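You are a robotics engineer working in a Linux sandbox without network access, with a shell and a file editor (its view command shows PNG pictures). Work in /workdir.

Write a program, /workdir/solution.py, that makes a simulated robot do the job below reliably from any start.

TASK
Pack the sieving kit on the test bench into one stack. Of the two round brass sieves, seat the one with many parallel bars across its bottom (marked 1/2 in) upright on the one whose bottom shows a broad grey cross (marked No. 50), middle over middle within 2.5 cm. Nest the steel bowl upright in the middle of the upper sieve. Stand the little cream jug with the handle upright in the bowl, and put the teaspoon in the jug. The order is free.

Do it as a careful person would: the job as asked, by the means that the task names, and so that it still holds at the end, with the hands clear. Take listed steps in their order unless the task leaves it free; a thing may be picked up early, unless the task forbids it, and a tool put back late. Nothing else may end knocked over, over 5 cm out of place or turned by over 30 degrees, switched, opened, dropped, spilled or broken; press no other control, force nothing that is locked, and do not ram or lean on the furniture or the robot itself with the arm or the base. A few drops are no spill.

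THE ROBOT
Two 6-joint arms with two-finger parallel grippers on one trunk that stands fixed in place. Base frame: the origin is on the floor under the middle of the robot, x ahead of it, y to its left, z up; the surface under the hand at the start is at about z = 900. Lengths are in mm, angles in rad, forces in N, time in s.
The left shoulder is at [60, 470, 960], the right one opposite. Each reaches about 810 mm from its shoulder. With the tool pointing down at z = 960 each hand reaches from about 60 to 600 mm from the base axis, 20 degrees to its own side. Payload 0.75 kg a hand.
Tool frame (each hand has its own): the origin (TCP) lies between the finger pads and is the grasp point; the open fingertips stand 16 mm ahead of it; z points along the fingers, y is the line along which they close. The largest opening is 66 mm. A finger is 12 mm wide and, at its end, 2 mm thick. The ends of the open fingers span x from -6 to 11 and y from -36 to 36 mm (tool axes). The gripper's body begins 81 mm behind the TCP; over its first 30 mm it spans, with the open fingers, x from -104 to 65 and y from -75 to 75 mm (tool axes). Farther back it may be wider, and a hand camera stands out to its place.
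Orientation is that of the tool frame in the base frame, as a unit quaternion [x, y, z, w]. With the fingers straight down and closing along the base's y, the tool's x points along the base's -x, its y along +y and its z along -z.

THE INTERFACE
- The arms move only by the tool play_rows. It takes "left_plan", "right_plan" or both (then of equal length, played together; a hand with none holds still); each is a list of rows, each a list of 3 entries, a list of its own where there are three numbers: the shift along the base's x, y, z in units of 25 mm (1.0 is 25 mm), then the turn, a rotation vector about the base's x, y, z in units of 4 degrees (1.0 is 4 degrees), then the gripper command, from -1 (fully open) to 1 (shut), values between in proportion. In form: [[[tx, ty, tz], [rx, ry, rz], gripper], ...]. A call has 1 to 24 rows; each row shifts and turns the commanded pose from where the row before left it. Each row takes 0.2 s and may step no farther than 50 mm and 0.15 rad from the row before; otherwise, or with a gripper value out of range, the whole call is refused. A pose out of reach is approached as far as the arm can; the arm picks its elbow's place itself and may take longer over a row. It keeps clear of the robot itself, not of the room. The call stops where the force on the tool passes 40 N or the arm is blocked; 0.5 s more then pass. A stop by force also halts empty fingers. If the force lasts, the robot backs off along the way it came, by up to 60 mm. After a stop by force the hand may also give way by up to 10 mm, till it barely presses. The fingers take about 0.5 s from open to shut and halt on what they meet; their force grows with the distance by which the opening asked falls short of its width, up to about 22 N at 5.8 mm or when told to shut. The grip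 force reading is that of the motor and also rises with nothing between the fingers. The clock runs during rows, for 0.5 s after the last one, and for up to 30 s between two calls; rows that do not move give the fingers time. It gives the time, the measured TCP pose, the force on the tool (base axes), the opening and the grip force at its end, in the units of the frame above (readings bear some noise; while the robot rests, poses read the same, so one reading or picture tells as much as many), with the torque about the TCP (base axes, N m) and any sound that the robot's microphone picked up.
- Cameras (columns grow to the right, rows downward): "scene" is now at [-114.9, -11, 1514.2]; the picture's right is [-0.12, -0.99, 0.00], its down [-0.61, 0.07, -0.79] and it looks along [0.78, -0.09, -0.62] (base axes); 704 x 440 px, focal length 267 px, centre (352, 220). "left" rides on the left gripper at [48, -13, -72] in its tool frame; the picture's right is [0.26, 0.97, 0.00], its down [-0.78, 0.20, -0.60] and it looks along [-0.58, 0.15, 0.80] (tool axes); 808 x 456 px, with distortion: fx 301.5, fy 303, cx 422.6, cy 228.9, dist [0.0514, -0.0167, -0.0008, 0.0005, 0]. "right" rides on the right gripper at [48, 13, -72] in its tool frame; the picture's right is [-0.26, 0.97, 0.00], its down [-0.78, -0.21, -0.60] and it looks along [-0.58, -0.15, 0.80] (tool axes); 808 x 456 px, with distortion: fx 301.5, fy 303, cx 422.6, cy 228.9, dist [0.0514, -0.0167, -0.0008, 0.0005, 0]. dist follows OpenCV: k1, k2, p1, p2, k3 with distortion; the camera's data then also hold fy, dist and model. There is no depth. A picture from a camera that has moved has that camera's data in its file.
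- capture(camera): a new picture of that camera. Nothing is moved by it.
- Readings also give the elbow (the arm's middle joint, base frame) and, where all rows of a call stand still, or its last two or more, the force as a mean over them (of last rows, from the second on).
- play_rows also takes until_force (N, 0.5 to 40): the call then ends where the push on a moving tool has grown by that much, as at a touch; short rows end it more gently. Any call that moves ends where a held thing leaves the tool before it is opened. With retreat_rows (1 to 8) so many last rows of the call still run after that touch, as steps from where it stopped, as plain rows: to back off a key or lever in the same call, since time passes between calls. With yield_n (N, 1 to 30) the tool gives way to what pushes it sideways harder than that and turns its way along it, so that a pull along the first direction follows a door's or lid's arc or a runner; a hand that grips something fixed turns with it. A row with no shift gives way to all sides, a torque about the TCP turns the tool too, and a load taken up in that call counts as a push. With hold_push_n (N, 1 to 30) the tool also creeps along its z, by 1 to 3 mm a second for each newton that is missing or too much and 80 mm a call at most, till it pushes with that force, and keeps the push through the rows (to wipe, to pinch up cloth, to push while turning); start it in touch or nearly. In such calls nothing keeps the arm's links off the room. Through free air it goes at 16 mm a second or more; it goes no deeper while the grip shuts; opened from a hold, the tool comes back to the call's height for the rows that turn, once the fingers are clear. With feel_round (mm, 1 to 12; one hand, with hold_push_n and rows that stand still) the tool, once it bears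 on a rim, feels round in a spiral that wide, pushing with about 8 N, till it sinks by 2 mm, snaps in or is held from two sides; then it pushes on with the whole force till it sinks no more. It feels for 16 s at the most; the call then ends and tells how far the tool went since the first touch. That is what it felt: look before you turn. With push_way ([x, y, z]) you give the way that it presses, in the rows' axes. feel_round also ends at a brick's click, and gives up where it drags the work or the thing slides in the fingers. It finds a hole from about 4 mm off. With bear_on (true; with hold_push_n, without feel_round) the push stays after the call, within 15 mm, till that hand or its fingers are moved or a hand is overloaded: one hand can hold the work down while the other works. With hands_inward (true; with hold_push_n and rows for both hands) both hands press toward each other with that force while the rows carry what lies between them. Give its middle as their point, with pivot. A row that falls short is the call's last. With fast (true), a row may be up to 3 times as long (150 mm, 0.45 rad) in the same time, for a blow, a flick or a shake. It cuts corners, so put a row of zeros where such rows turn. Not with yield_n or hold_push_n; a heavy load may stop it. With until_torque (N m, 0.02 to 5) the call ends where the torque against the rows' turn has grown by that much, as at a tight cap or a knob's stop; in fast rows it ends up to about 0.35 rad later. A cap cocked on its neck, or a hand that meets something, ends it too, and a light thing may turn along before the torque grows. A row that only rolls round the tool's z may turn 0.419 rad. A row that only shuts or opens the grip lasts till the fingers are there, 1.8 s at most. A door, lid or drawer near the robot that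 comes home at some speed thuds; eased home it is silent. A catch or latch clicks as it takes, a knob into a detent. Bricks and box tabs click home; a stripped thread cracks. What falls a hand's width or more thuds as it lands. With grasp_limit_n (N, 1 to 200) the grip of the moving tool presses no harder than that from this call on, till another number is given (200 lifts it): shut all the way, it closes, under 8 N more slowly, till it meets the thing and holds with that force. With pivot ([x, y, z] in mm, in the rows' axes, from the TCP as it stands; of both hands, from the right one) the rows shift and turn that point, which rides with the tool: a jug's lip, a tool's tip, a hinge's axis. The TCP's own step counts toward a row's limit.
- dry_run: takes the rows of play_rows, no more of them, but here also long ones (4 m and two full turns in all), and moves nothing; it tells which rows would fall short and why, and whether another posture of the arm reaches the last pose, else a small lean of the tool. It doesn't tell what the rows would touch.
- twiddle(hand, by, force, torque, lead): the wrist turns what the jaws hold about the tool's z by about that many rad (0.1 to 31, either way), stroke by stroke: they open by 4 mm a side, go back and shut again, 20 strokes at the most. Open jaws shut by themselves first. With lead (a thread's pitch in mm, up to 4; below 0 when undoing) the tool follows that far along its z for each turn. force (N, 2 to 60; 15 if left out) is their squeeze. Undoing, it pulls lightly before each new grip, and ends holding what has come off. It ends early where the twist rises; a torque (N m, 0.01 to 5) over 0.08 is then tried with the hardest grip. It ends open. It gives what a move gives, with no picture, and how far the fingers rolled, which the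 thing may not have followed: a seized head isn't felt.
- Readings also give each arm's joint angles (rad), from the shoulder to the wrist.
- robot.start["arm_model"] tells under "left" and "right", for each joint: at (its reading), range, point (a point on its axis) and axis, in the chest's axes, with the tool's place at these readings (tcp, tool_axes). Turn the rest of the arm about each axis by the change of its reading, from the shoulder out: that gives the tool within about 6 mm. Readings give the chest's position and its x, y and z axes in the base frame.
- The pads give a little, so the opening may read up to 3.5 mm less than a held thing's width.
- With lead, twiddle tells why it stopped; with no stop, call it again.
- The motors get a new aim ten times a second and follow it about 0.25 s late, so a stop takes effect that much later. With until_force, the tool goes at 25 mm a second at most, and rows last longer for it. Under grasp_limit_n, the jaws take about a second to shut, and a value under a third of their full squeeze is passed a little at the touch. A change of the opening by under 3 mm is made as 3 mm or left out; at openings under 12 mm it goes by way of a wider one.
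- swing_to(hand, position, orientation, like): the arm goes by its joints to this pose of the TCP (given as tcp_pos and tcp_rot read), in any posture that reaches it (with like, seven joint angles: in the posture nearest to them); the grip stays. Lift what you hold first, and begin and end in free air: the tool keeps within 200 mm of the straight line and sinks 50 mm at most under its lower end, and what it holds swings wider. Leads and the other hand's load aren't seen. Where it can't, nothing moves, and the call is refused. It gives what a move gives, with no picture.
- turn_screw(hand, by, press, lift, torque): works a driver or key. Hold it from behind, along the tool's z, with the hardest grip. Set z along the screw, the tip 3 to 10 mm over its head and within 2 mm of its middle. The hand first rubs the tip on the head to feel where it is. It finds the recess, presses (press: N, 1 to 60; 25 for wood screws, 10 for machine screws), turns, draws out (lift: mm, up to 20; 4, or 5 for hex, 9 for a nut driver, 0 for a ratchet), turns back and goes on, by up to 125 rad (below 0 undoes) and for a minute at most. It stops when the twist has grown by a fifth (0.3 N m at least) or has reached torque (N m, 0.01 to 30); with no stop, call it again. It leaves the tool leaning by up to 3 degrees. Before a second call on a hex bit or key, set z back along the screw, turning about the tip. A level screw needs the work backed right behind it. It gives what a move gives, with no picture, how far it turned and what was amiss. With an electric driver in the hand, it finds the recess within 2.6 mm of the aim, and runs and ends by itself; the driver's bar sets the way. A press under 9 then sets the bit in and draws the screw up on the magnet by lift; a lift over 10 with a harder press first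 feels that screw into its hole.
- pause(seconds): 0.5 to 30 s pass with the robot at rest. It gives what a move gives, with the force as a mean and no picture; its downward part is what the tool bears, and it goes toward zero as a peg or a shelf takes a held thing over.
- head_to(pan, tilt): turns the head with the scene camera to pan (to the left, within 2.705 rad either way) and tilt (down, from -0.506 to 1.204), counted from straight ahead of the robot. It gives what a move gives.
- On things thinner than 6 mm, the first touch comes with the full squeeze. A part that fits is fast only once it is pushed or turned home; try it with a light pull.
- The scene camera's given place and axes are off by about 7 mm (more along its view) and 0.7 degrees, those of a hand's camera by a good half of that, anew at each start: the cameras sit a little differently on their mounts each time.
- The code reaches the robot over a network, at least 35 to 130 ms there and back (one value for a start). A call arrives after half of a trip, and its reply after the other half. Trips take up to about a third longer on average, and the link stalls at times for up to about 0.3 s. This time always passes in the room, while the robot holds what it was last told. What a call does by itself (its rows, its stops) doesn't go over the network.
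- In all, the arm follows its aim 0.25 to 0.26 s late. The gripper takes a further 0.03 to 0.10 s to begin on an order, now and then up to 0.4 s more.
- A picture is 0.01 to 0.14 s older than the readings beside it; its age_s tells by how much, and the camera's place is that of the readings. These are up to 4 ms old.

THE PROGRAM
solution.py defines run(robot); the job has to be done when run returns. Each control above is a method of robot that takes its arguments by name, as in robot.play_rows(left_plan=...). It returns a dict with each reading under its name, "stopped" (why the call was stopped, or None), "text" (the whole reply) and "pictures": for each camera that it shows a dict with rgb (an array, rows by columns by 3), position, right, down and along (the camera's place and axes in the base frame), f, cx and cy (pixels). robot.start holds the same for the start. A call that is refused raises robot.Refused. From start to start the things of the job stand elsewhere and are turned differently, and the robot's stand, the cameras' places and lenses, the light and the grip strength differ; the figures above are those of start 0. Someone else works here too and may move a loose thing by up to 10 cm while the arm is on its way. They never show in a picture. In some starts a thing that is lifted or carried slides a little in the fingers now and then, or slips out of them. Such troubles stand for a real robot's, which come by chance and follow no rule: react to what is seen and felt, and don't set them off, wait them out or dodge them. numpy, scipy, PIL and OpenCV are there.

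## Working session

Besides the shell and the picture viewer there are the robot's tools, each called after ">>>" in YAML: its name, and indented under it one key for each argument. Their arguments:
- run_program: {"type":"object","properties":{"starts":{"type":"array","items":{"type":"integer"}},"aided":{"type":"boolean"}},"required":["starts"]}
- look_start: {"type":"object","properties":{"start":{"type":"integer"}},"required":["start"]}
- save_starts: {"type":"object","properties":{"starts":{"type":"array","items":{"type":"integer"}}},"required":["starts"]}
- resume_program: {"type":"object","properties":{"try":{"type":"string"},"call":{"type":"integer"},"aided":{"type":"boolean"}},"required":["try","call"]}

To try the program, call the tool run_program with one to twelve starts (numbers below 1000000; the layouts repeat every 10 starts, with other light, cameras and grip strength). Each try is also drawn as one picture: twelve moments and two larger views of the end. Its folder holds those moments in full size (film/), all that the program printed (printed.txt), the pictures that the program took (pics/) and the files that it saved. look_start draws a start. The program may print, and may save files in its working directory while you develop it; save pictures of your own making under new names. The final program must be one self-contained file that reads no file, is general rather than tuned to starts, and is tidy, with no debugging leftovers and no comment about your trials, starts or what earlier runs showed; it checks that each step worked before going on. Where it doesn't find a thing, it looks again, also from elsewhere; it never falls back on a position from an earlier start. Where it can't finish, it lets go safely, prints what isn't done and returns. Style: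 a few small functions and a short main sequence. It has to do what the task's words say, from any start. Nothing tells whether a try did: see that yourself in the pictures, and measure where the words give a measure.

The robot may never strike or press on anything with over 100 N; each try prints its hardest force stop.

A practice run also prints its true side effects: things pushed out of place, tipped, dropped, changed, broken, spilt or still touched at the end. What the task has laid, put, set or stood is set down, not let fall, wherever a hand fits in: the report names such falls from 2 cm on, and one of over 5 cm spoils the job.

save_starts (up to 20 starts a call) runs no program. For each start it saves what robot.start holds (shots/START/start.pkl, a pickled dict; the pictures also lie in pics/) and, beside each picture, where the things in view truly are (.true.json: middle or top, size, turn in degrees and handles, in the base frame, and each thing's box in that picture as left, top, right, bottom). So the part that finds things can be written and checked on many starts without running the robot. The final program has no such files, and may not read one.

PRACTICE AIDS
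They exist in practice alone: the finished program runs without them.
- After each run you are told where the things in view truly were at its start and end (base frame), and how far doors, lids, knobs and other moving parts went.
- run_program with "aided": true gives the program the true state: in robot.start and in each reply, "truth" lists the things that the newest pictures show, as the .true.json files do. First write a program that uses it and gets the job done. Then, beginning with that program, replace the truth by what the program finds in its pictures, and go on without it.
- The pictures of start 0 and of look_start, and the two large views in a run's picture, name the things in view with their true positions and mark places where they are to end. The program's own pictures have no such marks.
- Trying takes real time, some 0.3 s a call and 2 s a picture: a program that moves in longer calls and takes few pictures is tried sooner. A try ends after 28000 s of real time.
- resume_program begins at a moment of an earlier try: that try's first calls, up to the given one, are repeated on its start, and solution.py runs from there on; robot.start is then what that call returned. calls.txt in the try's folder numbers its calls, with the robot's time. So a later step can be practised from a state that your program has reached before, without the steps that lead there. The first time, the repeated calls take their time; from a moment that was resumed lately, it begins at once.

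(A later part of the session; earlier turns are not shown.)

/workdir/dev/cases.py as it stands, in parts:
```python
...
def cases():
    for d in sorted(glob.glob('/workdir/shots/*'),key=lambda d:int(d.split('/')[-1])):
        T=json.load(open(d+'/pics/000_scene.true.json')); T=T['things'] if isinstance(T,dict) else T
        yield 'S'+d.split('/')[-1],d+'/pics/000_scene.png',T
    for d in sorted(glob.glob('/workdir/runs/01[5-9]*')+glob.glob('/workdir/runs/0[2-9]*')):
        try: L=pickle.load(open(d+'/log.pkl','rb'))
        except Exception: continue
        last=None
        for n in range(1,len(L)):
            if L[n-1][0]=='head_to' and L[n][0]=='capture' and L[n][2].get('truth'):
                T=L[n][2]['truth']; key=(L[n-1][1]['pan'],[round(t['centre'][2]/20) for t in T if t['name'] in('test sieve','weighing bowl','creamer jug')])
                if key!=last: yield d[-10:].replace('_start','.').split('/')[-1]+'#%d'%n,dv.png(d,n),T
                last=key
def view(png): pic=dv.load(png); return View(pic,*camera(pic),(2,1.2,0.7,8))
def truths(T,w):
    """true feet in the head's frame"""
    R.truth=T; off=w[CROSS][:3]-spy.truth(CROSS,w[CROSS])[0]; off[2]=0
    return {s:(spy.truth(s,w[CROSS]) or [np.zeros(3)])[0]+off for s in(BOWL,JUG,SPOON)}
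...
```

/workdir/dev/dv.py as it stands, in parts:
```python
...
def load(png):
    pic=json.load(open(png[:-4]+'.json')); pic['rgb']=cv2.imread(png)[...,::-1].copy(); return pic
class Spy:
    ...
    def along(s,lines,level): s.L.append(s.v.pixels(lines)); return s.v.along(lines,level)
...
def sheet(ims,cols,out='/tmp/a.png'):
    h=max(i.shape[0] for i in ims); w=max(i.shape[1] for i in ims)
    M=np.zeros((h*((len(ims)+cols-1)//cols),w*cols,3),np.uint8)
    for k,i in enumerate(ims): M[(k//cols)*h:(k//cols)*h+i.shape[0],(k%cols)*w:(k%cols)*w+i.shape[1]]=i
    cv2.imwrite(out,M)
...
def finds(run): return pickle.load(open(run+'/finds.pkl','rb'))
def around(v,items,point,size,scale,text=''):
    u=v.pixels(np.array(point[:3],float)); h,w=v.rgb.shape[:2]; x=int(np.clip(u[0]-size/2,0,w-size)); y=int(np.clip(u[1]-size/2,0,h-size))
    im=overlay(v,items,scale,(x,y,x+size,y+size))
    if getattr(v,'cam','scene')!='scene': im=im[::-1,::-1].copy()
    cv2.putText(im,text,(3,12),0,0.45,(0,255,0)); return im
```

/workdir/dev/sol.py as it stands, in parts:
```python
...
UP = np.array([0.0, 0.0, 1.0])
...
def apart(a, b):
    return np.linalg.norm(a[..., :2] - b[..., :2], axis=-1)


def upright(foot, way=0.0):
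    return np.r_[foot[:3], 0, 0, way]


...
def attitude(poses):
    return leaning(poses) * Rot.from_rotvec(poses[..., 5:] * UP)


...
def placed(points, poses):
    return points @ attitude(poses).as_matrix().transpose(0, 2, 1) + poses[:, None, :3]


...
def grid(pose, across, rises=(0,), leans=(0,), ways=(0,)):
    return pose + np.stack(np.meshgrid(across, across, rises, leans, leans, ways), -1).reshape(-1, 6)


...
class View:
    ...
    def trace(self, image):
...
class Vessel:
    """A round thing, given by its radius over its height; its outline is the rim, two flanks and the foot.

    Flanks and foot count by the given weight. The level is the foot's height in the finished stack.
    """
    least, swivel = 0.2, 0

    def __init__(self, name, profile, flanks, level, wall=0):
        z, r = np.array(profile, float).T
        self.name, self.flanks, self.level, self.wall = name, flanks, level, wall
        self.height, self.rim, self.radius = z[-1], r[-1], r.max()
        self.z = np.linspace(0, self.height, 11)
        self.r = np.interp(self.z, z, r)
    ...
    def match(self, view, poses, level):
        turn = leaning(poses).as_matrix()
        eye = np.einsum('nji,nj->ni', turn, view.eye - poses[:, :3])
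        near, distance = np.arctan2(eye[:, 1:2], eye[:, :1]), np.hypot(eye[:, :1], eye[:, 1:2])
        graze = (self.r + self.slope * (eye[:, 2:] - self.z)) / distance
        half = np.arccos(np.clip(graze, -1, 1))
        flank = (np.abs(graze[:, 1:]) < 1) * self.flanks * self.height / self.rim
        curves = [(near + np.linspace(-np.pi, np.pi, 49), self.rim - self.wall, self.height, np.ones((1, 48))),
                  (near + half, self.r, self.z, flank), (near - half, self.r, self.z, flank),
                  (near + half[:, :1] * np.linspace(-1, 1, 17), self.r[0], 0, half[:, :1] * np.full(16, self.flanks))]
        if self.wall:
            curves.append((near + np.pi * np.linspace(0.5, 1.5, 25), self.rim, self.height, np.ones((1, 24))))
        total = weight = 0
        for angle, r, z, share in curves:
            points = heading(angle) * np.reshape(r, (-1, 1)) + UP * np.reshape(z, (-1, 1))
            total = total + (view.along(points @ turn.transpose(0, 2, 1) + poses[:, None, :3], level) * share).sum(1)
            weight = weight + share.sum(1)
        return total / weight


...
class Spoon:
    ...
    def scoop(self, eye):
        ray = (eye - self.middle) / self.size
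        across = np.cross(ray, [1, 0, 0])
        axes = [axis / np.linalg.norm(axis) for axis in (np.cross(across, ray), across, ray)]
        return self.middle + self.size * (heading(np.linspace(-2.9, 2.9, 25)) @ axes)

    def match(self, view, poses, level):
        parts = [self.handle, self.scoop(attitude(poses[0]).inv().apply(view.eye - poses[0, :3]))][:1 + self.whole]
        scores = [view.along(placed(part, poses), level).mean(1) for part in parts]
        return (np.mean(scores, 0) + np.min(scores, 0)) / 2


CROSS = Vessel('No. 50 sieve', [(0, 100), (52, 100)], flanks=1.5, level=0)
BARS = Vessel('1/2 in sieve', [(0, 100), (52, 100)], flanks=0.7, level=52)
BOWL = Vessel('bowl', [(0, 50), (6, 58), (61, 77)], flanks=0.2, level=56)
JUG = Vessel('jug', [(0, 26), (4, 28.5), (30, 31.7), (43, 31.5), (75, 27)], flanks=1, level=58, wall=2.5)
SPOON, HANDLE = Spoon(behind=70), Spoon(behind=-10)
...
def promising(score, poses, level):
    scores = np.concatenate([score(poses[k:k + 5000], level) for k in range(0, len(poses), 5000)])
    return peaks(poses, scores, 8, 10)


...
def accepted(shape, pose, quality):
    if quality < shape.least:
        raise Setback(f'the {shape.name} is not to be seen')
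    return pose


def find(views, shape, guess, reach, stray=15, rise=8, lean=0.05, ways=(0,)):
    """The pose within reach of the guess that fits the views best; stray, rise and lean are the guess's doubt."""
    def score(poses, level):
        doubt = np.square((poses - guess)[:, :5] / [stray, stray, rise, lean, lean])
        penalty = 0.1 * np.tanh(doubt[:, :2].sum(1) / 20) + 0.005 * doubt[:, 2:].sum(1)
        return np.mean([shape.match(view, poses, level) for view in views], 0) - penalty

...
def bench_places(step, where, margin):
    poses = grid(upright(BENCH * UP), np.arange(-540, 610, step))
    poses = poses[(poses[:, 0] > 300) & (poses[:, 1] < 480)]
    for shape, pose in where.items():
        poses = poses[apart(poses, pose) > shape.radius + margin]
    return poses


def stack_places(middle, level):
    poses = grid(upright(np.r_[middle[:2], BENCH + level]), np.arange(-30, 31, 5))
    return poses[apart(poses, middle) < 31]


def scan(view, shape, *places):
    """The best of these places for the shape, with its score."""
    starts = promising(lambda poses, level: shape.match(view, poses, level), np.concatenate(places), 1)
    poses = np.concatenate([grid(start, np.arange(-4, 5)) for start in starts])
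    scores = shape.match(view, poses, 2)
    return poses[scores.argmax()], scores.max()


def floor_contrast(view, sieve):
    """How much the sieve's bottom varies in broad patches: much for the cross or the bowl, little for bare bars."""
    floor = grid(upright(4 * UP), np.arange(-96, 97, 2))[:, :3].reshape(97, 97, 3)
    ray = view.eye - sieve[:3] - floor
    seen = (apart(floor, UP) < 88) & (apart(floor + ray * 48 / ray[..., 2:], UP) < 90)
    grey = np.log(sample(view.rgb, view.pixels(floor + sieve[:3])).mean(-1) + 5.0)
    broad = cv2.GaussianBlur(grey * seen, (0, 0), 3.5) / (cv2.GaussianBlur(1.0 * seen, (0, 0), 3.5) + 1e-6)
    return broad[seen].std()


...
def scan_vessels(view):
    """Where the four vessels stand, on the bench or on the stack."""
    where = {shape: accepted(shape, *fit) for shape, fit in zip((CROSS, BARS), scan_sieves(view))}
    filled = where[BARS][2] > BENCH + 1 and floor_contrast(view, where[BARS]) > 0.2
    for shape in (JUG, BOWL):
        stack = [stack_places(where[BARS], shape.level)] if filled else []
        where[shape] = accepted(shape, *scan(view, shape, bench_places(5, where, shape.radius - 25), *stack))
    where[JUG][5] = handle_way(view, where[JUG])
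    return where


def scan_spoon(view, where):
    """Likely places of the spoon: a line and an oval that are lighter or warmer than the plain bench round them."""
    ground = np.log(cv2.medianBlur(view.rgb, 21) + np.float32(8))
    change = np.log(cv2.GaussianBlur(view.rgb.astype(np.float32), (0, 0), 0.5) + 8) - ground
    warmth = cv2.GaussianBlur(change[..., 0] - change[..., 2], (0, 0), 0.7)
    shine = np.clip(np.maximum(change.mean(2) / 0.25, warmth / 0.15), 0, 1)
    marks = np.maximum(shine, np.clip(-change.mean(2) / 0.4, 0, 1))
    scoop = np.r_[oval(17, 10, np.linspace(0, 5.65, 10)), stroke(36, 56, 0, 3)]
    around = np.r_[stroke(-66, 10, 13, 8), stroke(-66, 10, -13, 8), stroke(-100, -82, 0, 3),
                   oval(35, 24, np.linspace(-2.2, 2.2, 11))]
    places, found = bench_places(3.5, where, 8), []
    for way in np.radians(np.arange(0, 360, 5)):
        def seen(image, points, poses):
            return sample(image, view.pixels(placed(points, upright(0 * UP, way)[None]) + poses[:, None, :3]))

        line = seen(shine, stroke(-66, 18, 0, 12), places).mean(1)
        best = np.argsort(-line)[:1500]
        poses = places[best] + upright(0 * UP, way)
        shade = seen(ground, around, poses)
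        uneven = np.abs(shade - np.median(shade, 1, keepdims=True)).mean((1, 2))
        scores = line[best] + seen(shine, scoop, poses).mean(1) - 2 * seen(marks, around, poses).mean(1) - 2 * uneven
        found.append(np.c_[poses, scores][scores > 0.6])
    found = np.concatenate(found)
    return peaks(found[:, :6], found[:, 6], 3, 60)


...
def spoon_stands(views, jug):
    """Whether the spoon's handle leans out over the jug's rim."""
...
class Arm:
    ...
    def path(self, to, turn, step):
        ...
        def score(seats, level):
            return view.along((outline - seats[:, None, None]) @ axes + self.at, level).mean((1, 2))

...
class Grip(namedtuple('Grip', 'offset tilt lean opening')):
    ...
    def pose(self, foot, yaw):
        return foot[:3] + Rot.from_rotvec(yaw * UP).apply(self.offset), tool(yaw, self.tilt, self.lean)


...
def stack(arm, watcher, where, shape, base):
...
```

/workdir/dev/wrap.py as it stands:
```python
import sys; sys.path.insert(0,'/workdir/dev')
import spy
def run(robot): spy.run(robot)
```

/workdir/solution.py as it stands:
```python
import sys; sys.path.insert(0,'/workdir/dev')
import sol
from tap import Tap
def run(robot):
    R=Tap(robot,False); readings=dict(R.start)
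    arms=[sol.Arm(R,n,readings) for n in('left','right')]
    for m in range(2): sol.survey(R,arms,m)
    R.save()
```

```bash
cd /workdir; cp dev/wrap.py solution.py; cp dev/sol.py dev/sol_v4.py; python3 - <<'E'
import re
s=open('/workdir/dev/sol.py').read()
s=s.replace('''    """The best of these places for the shape, with its score."""
    starts = promising(lambda poses, level: shape.match(view, poses, level), np.concatenate(places), 1)
    poses = np.concatenate([grid(start, np.arange(-4, 5)) for start in starts])
    scores = shape.match(view, poses, 2)
''','''    """The best of these places for the shape, with its score. It may look a little nearer or farther than it is."""
    starts = promising(lambda poses, level: shape.match(view, poses, level), np.concatenate(places), 1)
    poses = np.concatenate([grid(start, np.arange(-4, 5)) for start in starts])
    rays = poses - upright(view.eye)
    scores = np.max([shape.match(view, poses + share * rays, 2) for share in (-0.03, -0.015, 0, 0.015)], 0)
''')
s=s.replace("(61, 77)], flanks=0.2","(61, 77.5)], flanks=0.2")
s=s.replace("(poses[:, 1] < 480)","(poses[:, 1] < 390)").replace("np.arange(-540, 610, step)","np.arange(-515, 610, step)")
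open('/workdir/dev/sol.py','w').write(s)
E
sed -i "s/glob.glob('\/workdir\/runs\/01\[5-9\]\*')/glob.glob('\/workdir\/runs\/01[5-9]*')/; s/yield d\[-10:\].replace('_start','.').split('\/')\[-1\]/yield d.split('\/')[-1].replace('_start','.')/" dev/cases.py
sed -i "s/^        T=json.load(open(d+'\/pics\/000_scene.true.json'))/        if int(d.split('\/')[-1])%10 in(0,3,4): continue\n&/" dev/cases.py
python3 dev/cases.py
cat > dev/t19.py <<'E'
import sys; sys.path.insert(0,'/workdir/dev')
from cases import *
ims=[]; M=[]; seen={}
for tag,png,T,c,b in pickle.load(open('/workdir/dev/cases.pkl','rb')):
    w={CROSS:c,BARS:b}; t=truths(T,w); key=(tag.split('#')[0],t[BOWL][2]>930,t[JUG][2]>930); seen[key]=seen.get(key,0)+1
    if seen[key]>2: continue
    v=view(png)
    for s in(BOWL,JUG):
        if not t[s][2]: continue
        P=bench_places(5,w,s.radius-25); a=scan(v,s,stack_places(t[s],s.level if t[s][2]>930 else 0)); p=scan(v,s,P[apart(P,t[s])>50]); M.append((a[1]-p[1],tag,s,a,p,png,w))
M.sort(key=lambda m:m[0])
for m,tag,s,a,p,png,w in M[:22]: print(tag,s.name,'%.2f %.2f'%(a[1],p[1]),a[0][:3].astype(int),p[0][:2].astype(int),w[CROSS][0],w[BARS][0])
for m,tag,s,a,p,png,w in [m for m in M if m[2] is BOWL][:4]: ims.append(dv.around(view(png),[(s,a[0]),(s,p[0])],a[0]+upright(70*UP),100,3.6,tag))
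dv.sheet(ims,4)
E
time python3 dev/t19.py
```

```text
135
018.4#261 jug 0.49 0.51 [489  32 958] [608  42] 494.0 491.0
S19 bowl 0.47 0.45 [ 461 -419  900] [ 597 -314] 499.0 524.0
019.103#6 bowl 0.39 0.36 [ 437 -294  900] [ 496 -287] 397.0 446.0
017.9#174 jug 0.56 0.53 [488 -14 958] [609 -12] 496.0 493.0
016.0#83 bowl 0.40 0.36 [ 447 -294  900] [ 532 -290] 406.0 403.0
016.0#4 bowl 0.41 0.35 [ 455 -296  900] [ 532 -290] 457.0 456.0
015.0#4 bowl 0.41 0.35 [ 455 -296  900] [ 532 -290] 457.0 456.0
S29 bowl 0.48 0.40 [ 454 -439  900] [ 597 -356] 489.0 514.0
S22 bowl 0.50 0.42 [ 442 -393  900] [ 597 -332] 442.0 475.0
017.8#282 jug 0.59 0.51 [409 -19 958] [517 -19] 407.0 405.0
018.5#152 jug 0.56 0.47 [408 -11 958] [526  -8] 420.0 413.0
019.103#4 bowl 0.43 0.34 [ 437 -292  900] [ 497 -284] 397.0 446.0
019.100#6 bowl 0.44 0.34 [ 459 -300  900] [ 516 -293] 461.0 458.0
019.100#4 bowl 0.46 0.35 [ 459 -302  900] [ 516 -293] 460.0 457.0
019.114#6 bowl 0.43 0.33 [ 547 -309  900] [ 592 -296] 492.0 526.0
019.113#4 bowl 0.46 0.35 [ 448 -295  900] [ 509 -286] 405.0 455.0
016.1#172 jug 0.54 0.43 [415  47 958] [531  66] 431.0 428.0
017.2#167 jug 0.55 0.44 [466 -12 958] [584 -16] 463.0 463.0
016.3#4 bowl 0.46 0.34 [ 463 -303  900] [ 542 -301] 416.0 465.0
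016.3#98 bowl 0.47 0.34 [ 465 -304  900] [ 541 -301] 480.0 478.0
019.110#4 bowl 0.46 0.33 [ 423 -289  900] [ 484 -280] 426.0 422.0
S2 bowl 0.50 0.37 [ 453 -391  900] [ 609 -328] 466.0 506.0
real	0m35.324s
user	0m35.066s
sys	0m0.613s
```

```bash
cd /workdir; python3 - <<'E'
s=open('/workdir/dev/sol.py').read()
old=s[s.index('def scan(view, shape, *places):'):s.index('def floor_contrast')]
s=s.replace(old,'''def scan(view, shape, places):
    """The best of these places for the shape, with its score; those toward the bench's crowded back count less."""
    starts = promising(lambda poses, level: shape.match(view, poses, level), places, 1)
    poses = np.concatenate([grid(start, np.arange(-4, 5)) for start in starts])
    rays = poses - upright(view.eye)  # it may look a little nearer or farther than it is
    scores = np.max([shape.match(view, poses + share * rays, 2) for share in (-0.03, -0.015, 0, 0.015)], 0)
    best = np.argmax(scores - poses[:, 0] / 2000)
    return poses[best], scores[best]


''')
s=s.replace('''        stack = [stack_places(where[BARS], shape.level)] if filled else []
        where[shape] = accepted(shape, *scan(view, shape, bench_places(5, where, shape.radius - 25), *stack))
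''','''        loose = scan(view, shape, bench_places(5, where, shape.radius - 25))
        nested = scan(view, shape, stack_places(where[BARS], shape.level))
        where[shape] = accepted(shape, *(nested if filled and nested[1] > loose[1] - 0.15 else loose))
''')
s=s.replace('''    places, found = bench_places(3.5, where, 8), []
''','''    places, found = bench_places(3.5, where, 8), []
    places = places[places[:, 0] > min(pose[0] - shape.radius for shape, pose in where.items()) - 15]
''')
s=s.replace("found.append(np.c_[poses, scores][scores > 0.6])","found.append(np.c_[poses, scores][np.argsort(-scores)[:100]])")
open('/workdir/dev/sol.py','w').write(s)
E
cat > dev/t21.py <<'E'
"""scan_vessels and scan_spoon over all cached surveys"""
import sys; sys.path.insert(0,'/workdir/dev')
from cases import *
pk=sol.peaks; S={}
def peaks(p,s,n,d):
    r=pk(p,s,n,d); S['q']=[float(s[(p==x).all(1)][0]) for x in r]; return r
sol.peaks=peaks
seen={}; ok=[]
for tag,png,T,c,b in pickle.load(open('/workdir/dev/cases.pkl','rb'))[int(sys.argv[1])::2]:
    v=view(png); w=scan_vessels(v); t=truths(T,w)
    for s in(BOWL,JUG):
        if t[s][2] and np.linalg.norm(w[s][:3]-t[s])>22: print(tag,s.name,'BAD',w[s][:3].round(),t[s].round())
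    if 0<t[SPOON][2]<930:
        c=scan_spoon(v,w); d=[round(float(apart(p,t[SPOON]))) for p in c]; q=S['q']
        if d[0]>25 or q[0]-q[1]<0.3: print(tag,'spoon',d,np.round(q,2),[tuple(p[:2].astype(int).tolist()) for p in c])
        ok.append(q[0]-q[1] if d[0]<25 else -1)
print(len(ok),np.median(ok))
E
(python3 dev/t21.py 0 > /tmp/o0 & python3 dev/t21.py 1 > /tmp/o1; wait; cat /tmp/o0 /tmp/o1)
```

```text
S12 spoon [5, 254, 340] [1.16 1.09 1.02] [(479, -172), (370, -399), (367, -490)]
S32 spoon [8, 345, 281] [1.18 0.94 0.83] [(482, -165), (367, -487), (370, -420)]
017.7#70 spoon [6, 362, 212] [1.16 0.96 0.72] [(482, -88), (374, -427), (374, 101)]
017.7#110 spoon [6, 362, 213] [1.1  0.95 0.72] [(482, -88), (374, -427), (374, 101)]
017.7#131 spoon [9, 365, 215] [1.03 0.88 0.8 ] [(479, -91), (370, -431), (370, 101)]
017.7#152 spoon [10, 373, 205] [1.1  0.85 0.75] [(482, -91), (374, -438), (374, 90)]
017.7#172 spoon [12, 362, 213] [1.17 0.95 0.73] [(475, -91), (374, -427), (374, 101)]
017.8#235 spoon [6, 262, 292] [1.17 0.94 0.87] [(395, -161), (468, 90), (542, 90)]
019.104#6 spoon [3, 290, 438] [1.21 1.06 0.98] [(444, -133), (384, -417), (388, 300)]
42 0.524591863155365
017.7#59 spoon [9, 361, 214] [1.17 0.88 0.79] [(475, -91), (370, -427), (370, 101)]
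017.7#121 spoon [6, 373, 205] [1.14 0.88 0.71] [(482, -88), (374, -438), (374, 90)]
017.7#142 spoon [6, 366, 213] [1.19 0.93 0.76] [(482, -88), (374, -431), (374, 101)]
017.8#164 spoon [4, 275, 260] [1.08 0.93 0.82] [(384, -165), (514, 80), (451, 87)]
017.8#282 spoon [6, 263, 290] [1.   0.87 0.69] [(391, -168), (472, 83), (542, 80)]
018.4#37 spoon [1, 427, 422] [0.94 0.78 0.69] [(528, -98), (409, 311), (598, -515)]
019.114#4 spoon [2, 285, 209] [1.08 0.93 0.78] [(465, -147), (402, -424), (405, -347)]
44 0.5044874250888824
```

```bash
cd /workdir; python3 - <<'E'
s=open('/workdir/dev/sol.py').read()
s=s.replace('''    Flanks and foot count by the given weight. The level is the foot's height in the finished stack.
''','''    Flanks and foot count by the given weight, and more where they are seen from the side.
    The level is the foot's height in the finished stack.
''')
s=s.replace('''        flank = (np.abs(graze[:, 1:]) < 1) * self.flanks * self.height / self.rim
''','''        sides = self.flanks + np.maximum(2 - 4 * np.abs(eye[:, 2:] - self.height) / distance, 0)
        flank = (np.abs(graze[:, 1:]) < 1) * sides * self.height / self.rim
''')
s=s.replace("half[:, :1] * np.full(16, self.flanks))]","half[:, :1] * sides * np.ones(16))]")
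open('/workdir/dev/sol.py','w').write(s)
E
(python3 dev/t18.py bowl "lean=0.1,stray=15,rise=10,reach=42;lean=0.05,stray=10" 70,200 runs/01[6-8]* > /tmp/o0 & python3 dev/t18.py 1/2 "lean=0.1,stray=15,rise=10,reach=42;lean=0.05,stray=10" 70,200 runs/01[6-8]* >/tmp/o1; wait; cat /tmp/o0 /tmp/o1) | sed 's/  */ /g; s/\[ /[/g'
```

```text
0161 97 [3 -15 0] 5 | [0 2 3] 3 [27, 45] | [1 0 4] 2 [29, 41]
0163 114 [-8 4 -9] 4 | [-1 3 3] 3 [30, 36] | [-1 2 3] 3 [31, 35]
0172 97 [-16 -22 2] 2 | [5 1 1] 1 [29, 34] | [2 0 2] 1 [28, 33]
0177 236 [-15 -38 2] 8 | [-18 -34 -3] 1 [20, 8] BAD | [-18 -34 -3] 1 [20, 7] BAD
0177 288 [-15 -34 -1] 6 | [9 4 7] 9 [36, 11] | [-23 -29 -1] 1 [11, 8] BAD
0178 148 [21 3 4] 6 | [2 0 2] 4 [15, 43] | [4 -1 2] 4 [15, 41]
0179 95 [5 -1 1] 2 | [-3 -2 1] 1 [29, 39] | [-2 -2 1] 1 [27, 40]
0184 212 [-2 0 -8] 7 | [6 -3 1] 7 [15, 47] | [5 -2 1] 7 [14, 48]
0185 103 [5 9 9] 1 | [-5 -8 2] 0 [31, 38] | [-5 -7 1] 0 [32, 37]
0186 118 [2 6 1] 1 | [0 -1 2] 0 [36, 48] | [0 -1 2] 0 [36, 48]
0187 108 [1 -17 -15] 10 | [11 6 5] 12 [30, 36] | [21 -27 -12] 4 [6, 26] BAD
0187 115 [3 -16 -15] 9 | [14 4 7] 13 [35, 35] BAD | [5 -2 -5] 3 [19, 15]
0187 162 [7 -17 -16] 12 | [12 4 6] 14 [29, 35] | [-20 -33 -13] 1 [22, 12] BAD
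0187 216 [4 -14 -12] 9 | [11 7 4] 11 [44, 37] | [11 6 4] 10 [42, 37]
0188 106 [-11 5 1] 4 | [4 -2 2] 3 [12, 49] | [4 -2 2] 3 [12, 48]
0160 66 [-8 0 -14] 6 | [4 0 0] 6 [16, 44] | [4 1 1] 5 [15, 45]
0160 70 [1 1 0] 1 | [3 -2 -10] 10 [38, 33] | [0 2 2] 1 [26, 42]
0160 218 [-15 -19 -10] 6 | [3 -2 -2] 6 [57, 64] | [3 -1 0] 5 [57, 55]
0160 222 [1 0 0] 1 | [0 0 -1] 0 [56, 63] | [0 0 -1] 0 [56, 63]
0161 65 [3 3 -4] 3 | [1 -1 0] 2 [21, 55] | [1 -1 0] 2 [21, 55]
0161 69 [2 -1 1] 1 | [2 1 0] 0 [19, 53] | [1 1 0] 0 [19, 53]
0163 81 [-18 -11 -9] 6 | [1 -2 2] 6 [41, 65] | [0 -2 2] 5 [41, 63]
0163 85 [-1 0 2] 0 | [0 1 2] 0 [42, 63] | [0 1 2] 0 [42, 63]
0172 64 [-13 -1 -3] 4 | [-1 -4 2] 5 [41, 49] | [-1 -4 2] 4 [41, 48]
0172 68 [-2 -3 2] 1 | [-1 -1 1] 0 [37, 54] | [-2 -1 1] 0 [37, 53]
0177 203 [-14 -22 -6] 3 | [4 0 4] 2 [37, 57] | [3 -2 4] 3 [33, 60]
0177 207 [3 -1 4] 1 | [-3 -2 3] 1 [26, 49] | [0 -1 2] 0 [26, 48]
0178 96 [28 -16 -22] 11 | [7 -2 0] 9 [22, 60] | [6 -2 -1] 9 [22, 60]
0178 100 [2 -1 3] 2 | [3 -2 -1] 2 [31, 34] | [2 -1 -1] 1 [31, 34]
0179 63 [-1 -6 -8] 10 | [1 0 2] 9 [31, 59] | [1 1 1] 8 [34, 53]
0179 67 [-5 1 2] 2 | [-1 2 1] 0 [32, 59] | [-2 1 1] 1 [31, 62]
0184 176 [2 -5 -2] 4 | [3 2 -1] 3 [33, 54] | [3 1 -1] 3 [33, 54]
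0184 180 [3 3 0] 1 | [2 2 0] 0 [36, 57] | [2 2 0] 0 [36, 57]
0184 294 [7 -12 4] 1 | [0 1 5] 3 [33, 34] | [-1 1 5] 3 [33, 34]
0185 69 [-6 -23 -4] 4 | [-5 -5 5] 3 [8, 53] | [-3 -4 4] 3 [9, 54]
0185 73 [-4 -1 4] 1 | [0 3 -1] 1 [16, 56] | [0 4 -1] 1 [17, 56]
0186 84 [1 9 -5] 4 | [3 3 1] 1 [41, 47] | [3 4 1] 1 [42, 47]
0186 88 [1 2 0] 1 | [0 1 1] 0 [38, 56] | [1 1 1] 0 [38, 56]
0187 73 [-7 -6 -5] 3 | [1 -4 3] 4 [34, 42] | [1 -4 3] 4 [33, 42]
0187 77 [-1 -2 2] 2 | [2 0 0] 0 [34, 37] | [2 0 0] 0 [34, 36]
0188 72 [4 -20 -3] 3 | [0 -3 2] 2 [25, 53] | [-1 -3 2] 2 [25, 53]
0188 76 [-1 -1 3] 1 | [2 0 0] 2 [26, 49] | [2 0 0] 2 [26, 49]
```

```bash
cd /workdir; cat > dev/regress.py <<'E'
"""re-run all logged finds; print those that come out differently"""
import sys,numpy as np
sys.path.insert(0,'/workdir/dev'); import dv,sol
sh={s.name:s for s in(sol.CROSS,sol.BARS,sol.BOWL,sol.JUG)}
for d in sys.argv[1:]:
    for f in dv.finds(d):
        if f['kind']!='find' or f['shape'] not in sh or f['q']<0.2 or f['k']['reach']>100 or not f['truth']: continue
        V=[dv.view(d,v) for v in f['views']]; s=sh[f['shape']]; s.least=-1
        p=sol.find(V,s,f['guess'],**f['k']); t=f['truth'][0]
        if np.linalg.norm((p-f['pose'])[:3])>3 or np.abs(p-f['pose'])[3:5].max()>0.025:
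            print(d[5:8]+d[-1],*[v.cam[0]+str(v.n) for v in V],s.name[:4],'err',(p[:3]-t).round(),np.degrees(p[3:5]).round(),[round(float(s.match(v,p[None],2)[0]),2) for v in V],'was',(f['pose'][:3]-t).round(),np.degrees(f['pose'][3:5]).round(),round(f['q'],2),f['truth'][1]['tilt'])
E
(python3 dev/regress.py runs/018_start{4,5,6} > /tmp/o0 & python3 dev/regress.py runs/018_start{7,8} >/tmp/o1; wait; cat /tmp/o0 /tmp/o1) | sed 's/  */ /g; s/\[ /[/g; s/\. / /g; s/\.\]/]/g'; grep -hE "\[[lr][0-9]+\] " runs/018*/notes.txt | sed 's/.*\] \([A-Za-z0-9/. ]*\) q\([0-9.]*\).*/\1 \2/' | sed "s/^ *find \['[lr][0-9]*'\] //" | head -0;  python3 - <<'E'
import sys,glob,numpy as np; sys.path.insert(0,'/workdir/dev'); import dv,collections
Q=collections.defaultdict(list)
for d in glob.glob('/workdir/runs/018*'):
    for f in dv.finds(d):
        if f['kind']=='find': Q[(f['shape'],len(f['views']),f['views'][0]['cam']=='scene',f['k']['reach'])].append(f['q'])
for k in sorted(Q): print(k,len(Q[k]),np.sort(Q[k])[:6].round(2),np.median(Q[k]).round(2))
E
```

```text
0184 l231 bowl err [8 -13 -5] [-1 -3] [0.58] was [-1 -1 1] [-0 -1] 0.63 0
0184 r264 bowl err [-2 -3 2] [-0 -0] [0.64] was [-6 -7 4] [-0 -0] 0.66 0
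0184 l268 jug err [170 7 -44] [-3 4] [0.19] was [163 7 -42] [-5 9] 0.26 0
0186 s84 r85 1/2 err [-1 6 1] [0 -2] [0.41, 0.47] was [-0 4 -1] [-3 -3] 0.44 4
0186 l137 bowl err [-4 -12 -1] [-2 -2] [0.64] was [-9 -3 3] [-0 -1] 0.69 0
0187 s216 l217 bowl err [28 22 4] [6 -9] [0.41, 0.37] was [40 22 1] [1 -6] 0.27 9
0187 l235 bowl err [-2 -6 -3] [-0 -1] [0.69] was [-4 -3 -2] [0 -1] 0.7 0
0188 s106 l107 bowl err [-15 -2 2] [1 3] [0.13, 0.47] was [-15 7 3] [2 3] 0.27 4
0188 l125 bowl err [3 11 -3] [-1 -0] [0.68] was [-6 21 2] [0 1] 0.7 0
('1/2 in sieve', 1, False, 28) 6 [0.33 0.38 0.43 0.46 0.47 0.47] 0.45
('1/2 in sieve', 1, False, 60) 19 [0.5  0.62 0.62 0.64 0.64 0.67] 0.68
('1/2 in sieve', 1, True, 108) 19 [0.48 0.51 0.52 0.54 0.55 0.55] 0.59
('1/2 in sieve', 2, True, 32) 18 [0.29 0.3  0.3  0.32 0.32 0.35] 0.37
('1/2 in sieve', 2, True, 108) 23 [0.26 0.26 0.32 0.35 0.35 0.37] 0.5
('No. 50 sieve', 1, False, 60) 15 [0.5  0.63 0.67 0.7  0.7  0.7 ] 0.7
('No. 50 sieve', 1, True, 108) 15 [0.55 0.6  0.6  0.72 0.72 0.74] 0.74
('No. 50 sieve', 2, True, 108) 18 [0.39 0.44 0.46 0.46 0.49 0.49] 0.51
('bowl', 1, False, 28) 7 [0.44 0.46 0.46 0.49 0.51 0.51] 0.49
('bowl', 1, False, 60) 13 [0.54 0.57 0.59 0.63 0.66 0.66] 0.67
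('bowl', 1, True, 108) 13 [0.41 0.48 0.49 0.52 0.55 0.61] 0.65
('bowl', 2, True, 32) 23 [0.12 0.14 0.15 0.15 0.15 0.15] 0.31
('bowl', 2, True, 108) 15 [0.42 0.42 0.42 0.44 0.46 0.47] 0.49
('jug', 1, False, 28) 6 [0.12 0.58 0.61 0.69 0.7  0.7 ] 0.65
('jug', 1, False, 60) 23 [0.26 0.6  0.63 0.64 0.64 0.64] 0.67
('jug', 1, True, 108) 24 [0.52 0.53 0.57 0.64 0.7  0.71] 0.74
('jug', 2, True, 32) 15 [0.22 0.23 0.25 0.26 0.27 0.29] 0.31
('jug', 2, True, 108) 20 [0.56 0.58 0.6  0.61 0.65 0.65] 0.68
('teaspoon', 1, False, 12) 8 [0.39 0.63 0.67 0.67 0.68 0.75] 0.67
('teaspoon', 1, False, 108) 8 [0.32 0.32 0.4  0.42 0.42 0.48] 0.42
('teaspoon', 2, True, 16) 5 [0.36 0.38 0.39 0.44 0.49] 0.39
('teaspoon', 2, True, 28) 10 [0.33 0.34 0.34 0.38 0.38 0.38] 0.38
```

```bash
cd /workdir; sed -i 's/np.maximum(2 - 4 \* np.abs(eye/np.maximum(2.4 - 6 * np.abs(eye/' dev/sol.py; cat > /tmp/v.py <<'E'
import sys; sys.path.insert(0,'/workdir/dev')
import dv,cv2,numpy as np,sol,glob
sol.SPOON.least=-1; ims=[]
for r in sorted(glob.glob('/workdir/runs/018*'))+['/workdir/runs/017_start7']:
    for f in dv.finds(r):
        if f['shape']=='teaspoon' and f['kind']=='find' and f['k']['reach']>100:
            v=dv.view(r,f['views'][0]); p=f['pose']; S=sol.SPOON
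            parts=[S.handle,S.scoop(sol.attitude(p).inv().apply(v.eye-p[:3]))]; q=[v.along(sol.placed(x,p[None]),2).mean() for x in parts]
            tag='%s %d q%.2f h%.2f s%.2f t%d'%(r[-10:].replace('_start','.'),v.n,f['q'],*q,f['truth'][1]['tilt'] if f['truth'] else -1)
            if len(ims)<12: ims.append(dv.around(v,[(S,p)],p,260,1.15,tag))
dv.sheet(ims,4)
E
python3 /tmp/v.py
```

```text
(no output)
```

View /tmp/a.png

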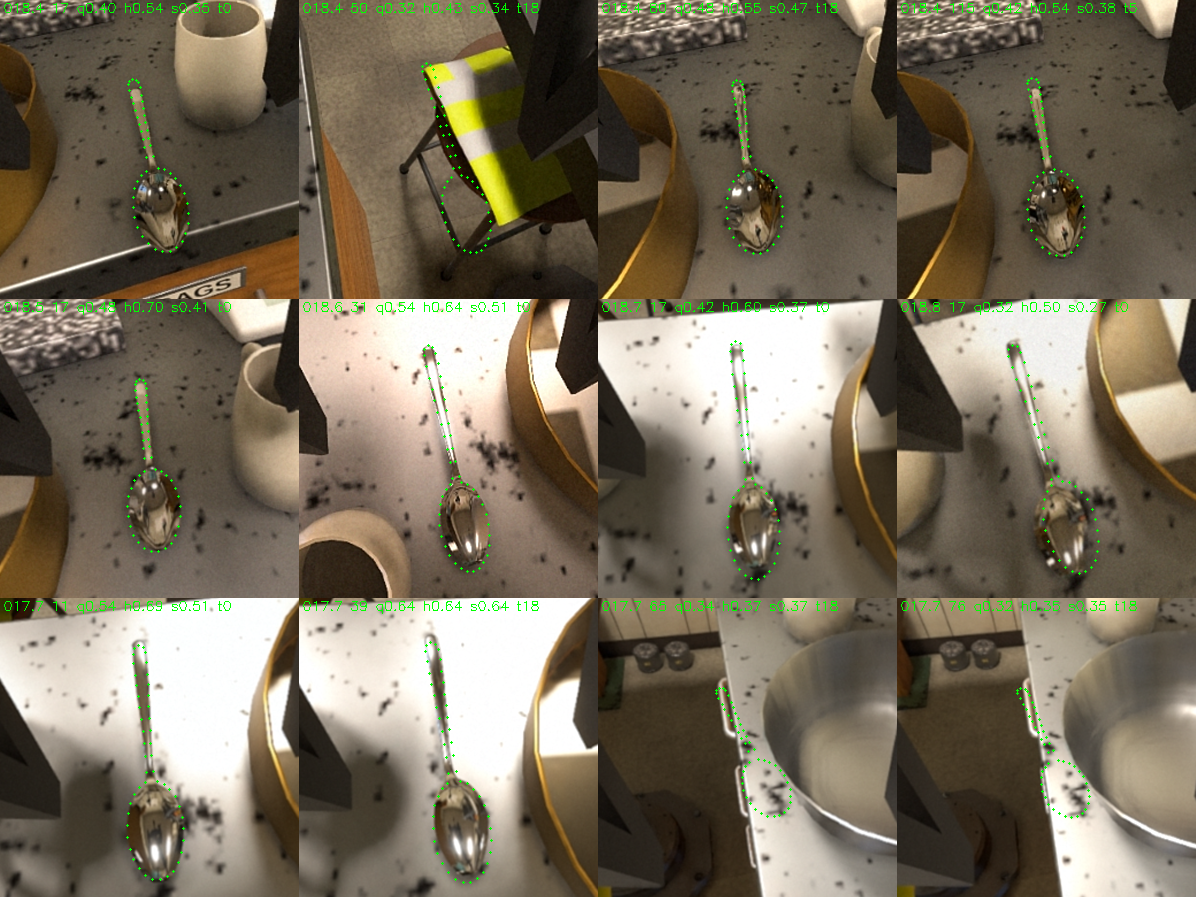

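```bash
cd /workdir; cat > dev/t22.py <<'E'
"""spoon_stands on watcher views, with and without the spoon in the jug"""
import sys,numpy as np,glob,pickle
sys.path.insert(0,'/workdir/dev'); import dv,sol
bf=sol.best_fit; Q=[]
def best_fit(*a): r=bf(*a); Q.append(r); return r
sol.best_fit=best_fit
for d in sys.argv[1:]:
    F=dv.finds(d); L=pickle.load(open(d+'/log.pkl','rb')); out=[]
    for i,f in enumerate(F):
        if f['shape']!='jug' or f['kind']!='find': continue
        if f['k']['reach']==60 and f['k']['rise']==3: V=[F[i-1]['views'][0],dict(f['views'][0])]; jug=f['pose']; jh=F[i-1]['pose']
        elif len(f['views'])==2 and f['k']['reach']>100 and F[min(i+1,len(F)-1)]['kind']=='stands': V=f['views']; jug=jh=f['pose']
        else: continue
        T=[t for t in L[V[0]['n']][2]['truth'] if 'spoon' in t['name']]; V=[dv.view(d,v) for v in V]
        q=[]
        for v,j in zip(V,(jh,jug)): sol.spoon_stands([v],j); q.append(Q[-1][1])
        out.append('%s%d %.2f %.2f'%('IN' if T and T[0]['centre'][2]>940 else 'out',V[0].n,*q))
    print(d[5:],' | '.join(out[:3]+out[3:][-2:]))
E
(python3 dev/t22.py runs/018* > /tmp/o0 & python3 dev/t22.py runs/016* runs/017_start{2,7,8,9} >/tmp/o1; wait; cat /tmp/o0 /tmp/o1)
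```

```text
018_start4 out9 0.89 0.61 | out42 0.89 0.70 | out72 0.81 0.64 | out107 0.60 0.38 | IN153 0.69 0.41
018_start5 out9 0.76 0.55 | IN46 0.82 0.57
018_start6 out9 0.77 0.37 | out23 0.61 0.93 | IN62 0.81 0.93
018_start7 out9 0.85 0.84 | IN51 0.88 0.89
018_start8 out9 0.86 0.49 | IN51 0.80 0.49Traceback (most recent call last):
  File "/workdir/dev/t22.py", line 11, in <module>
    if f['k']['reach']==60 and f['k']['rise']==3: V=[F[i-1]['views'][0],dict(f['views'][0])]; jug=f['pose']; jh=F[i-1]['pose']
                               ~~~~~~^^^^^^^^
KeyError: 'rise'
```

```bash
cd /workdir; cat > dev/t22.py <<'E'
"""held spoon and spoon_stands with differences in both views"""
import sys,numpy as np,glob,pickle,cv2
sys.path.insert(0,'/workdir/dev'); import dv,sol
bf=sol.best_fit; Q=[]; ims=[]
def best_fit(*a): r=bf(*a); Q.append(r); return r
sol.best_fit=best_fit
for d in sys.argv[1:]:
    F=dv.finds(d); out=[]
    for i,f in enumerate(F):
        if f['shape']=='jug' and f['kind']=='find' and f['k']['reach']==60 and f['k'].get('rise')==3: E=[F[i-1]['views'][0],f['views'][0]]
        if f['shape']!='teaspoon' or len(f['views'])<2: continue
        V=[dv.view(d,v) for v in f['views']]; e=[dv.view(d,v) for v in E]; off=F[i-1]['pose'][:3]-F[i-1]['truth'][0]
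        for v,w in zip(V,e): v.trace(v.tone-w.tone)
        S=sol.HANDLE if f['kind']=='stands' or f['k']['reach']<20 else sol.SPOON; S.least=-1
        if f['kind']=='stands':
            sol.spoon_stands(V,f['k']['jug']); p=Q[-1][0]
            for v in V: v.rgb=np.clip(128+400*(v.tone-e[V.index(v)].tone),0,255); ims.append(dv.around(v,[(S,p)],p,60 if v.cam=='scene' else 150,4 if v.cam=='scene' else 1.6))
        else: p=sol.find(V,S,f['guess'],**f['k'])
        c=lambda p:(p[:3]+sol.attitude(p).apply([0,0,7])-f['truth'][0]-off).round().astype(int)
        out.append('%s %s was %s %.2f'%(c(p),[round(100*float(S.match(v,p[None],2)[0])) for v in V],c(f['pose']),f['q']))
    print(d[5:],' | '.join(out))
dv.sheet(ims[::2]+ims[1::2],len(ims)//2)
E
python3 dev/t22.py runs/018* | sed 's/  */ /g; s/\[ /[/g'
```

```text
018_start4 [-1 2 0] [52, 29] was [-1 1 -2] 0.42 | [-2 1 -1] [40, 27] was [-3 1 -1] 0.38 | [2 1 -1] [48, 46] was [1 1 -3] 0.49 | [2 2 0] [39, 42] was [2 1 -4] 0.45
018_start5 [-2 4 -1] [56, 33] was [-3 4 -2] 0.46 | [-1 3 -4] [41, 26] was [-2 4 -2] 0.38 | [1 6 -2] [40, 21] was [1 4 -1] 0.39 | [-32 3 -2] [44, 28] was [4 -2 -7] 0.32
018_start6 [-1 0 -5] [43, 21] was [-1 1 -4] 0.33 | [-2 1 -3] [41, 23] was [-2 1 -2] 0.38 | [1 -2 -8] [28, 37] was [5 -5 -4] 0.36 | [-20 9 -3] [63, 47] was [1 5 -1] 0.52
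018_start7 [-4 2 2] [55, 32] was [-4 2 2] 0.45 | [-3 1 -2] [37, 36] was [-3 2 0] 0.34 | [6 6 2] [51, 43] was [6 5 5] 0.44 | [4 0 -2] [62, 25] was [5 2 -3] 0.51
018_start8 [9 -4 -10] [46, 20] was [12 -8 -20] 0.40 | [8 -5 -16] [41, 23] was [6 -3 -13] 0.34 | [17 6 3] [57, 25] was [10 8 10] 0.38 | [-6 4 -4] [47, 37] was [5 1 -5] 0.46
```

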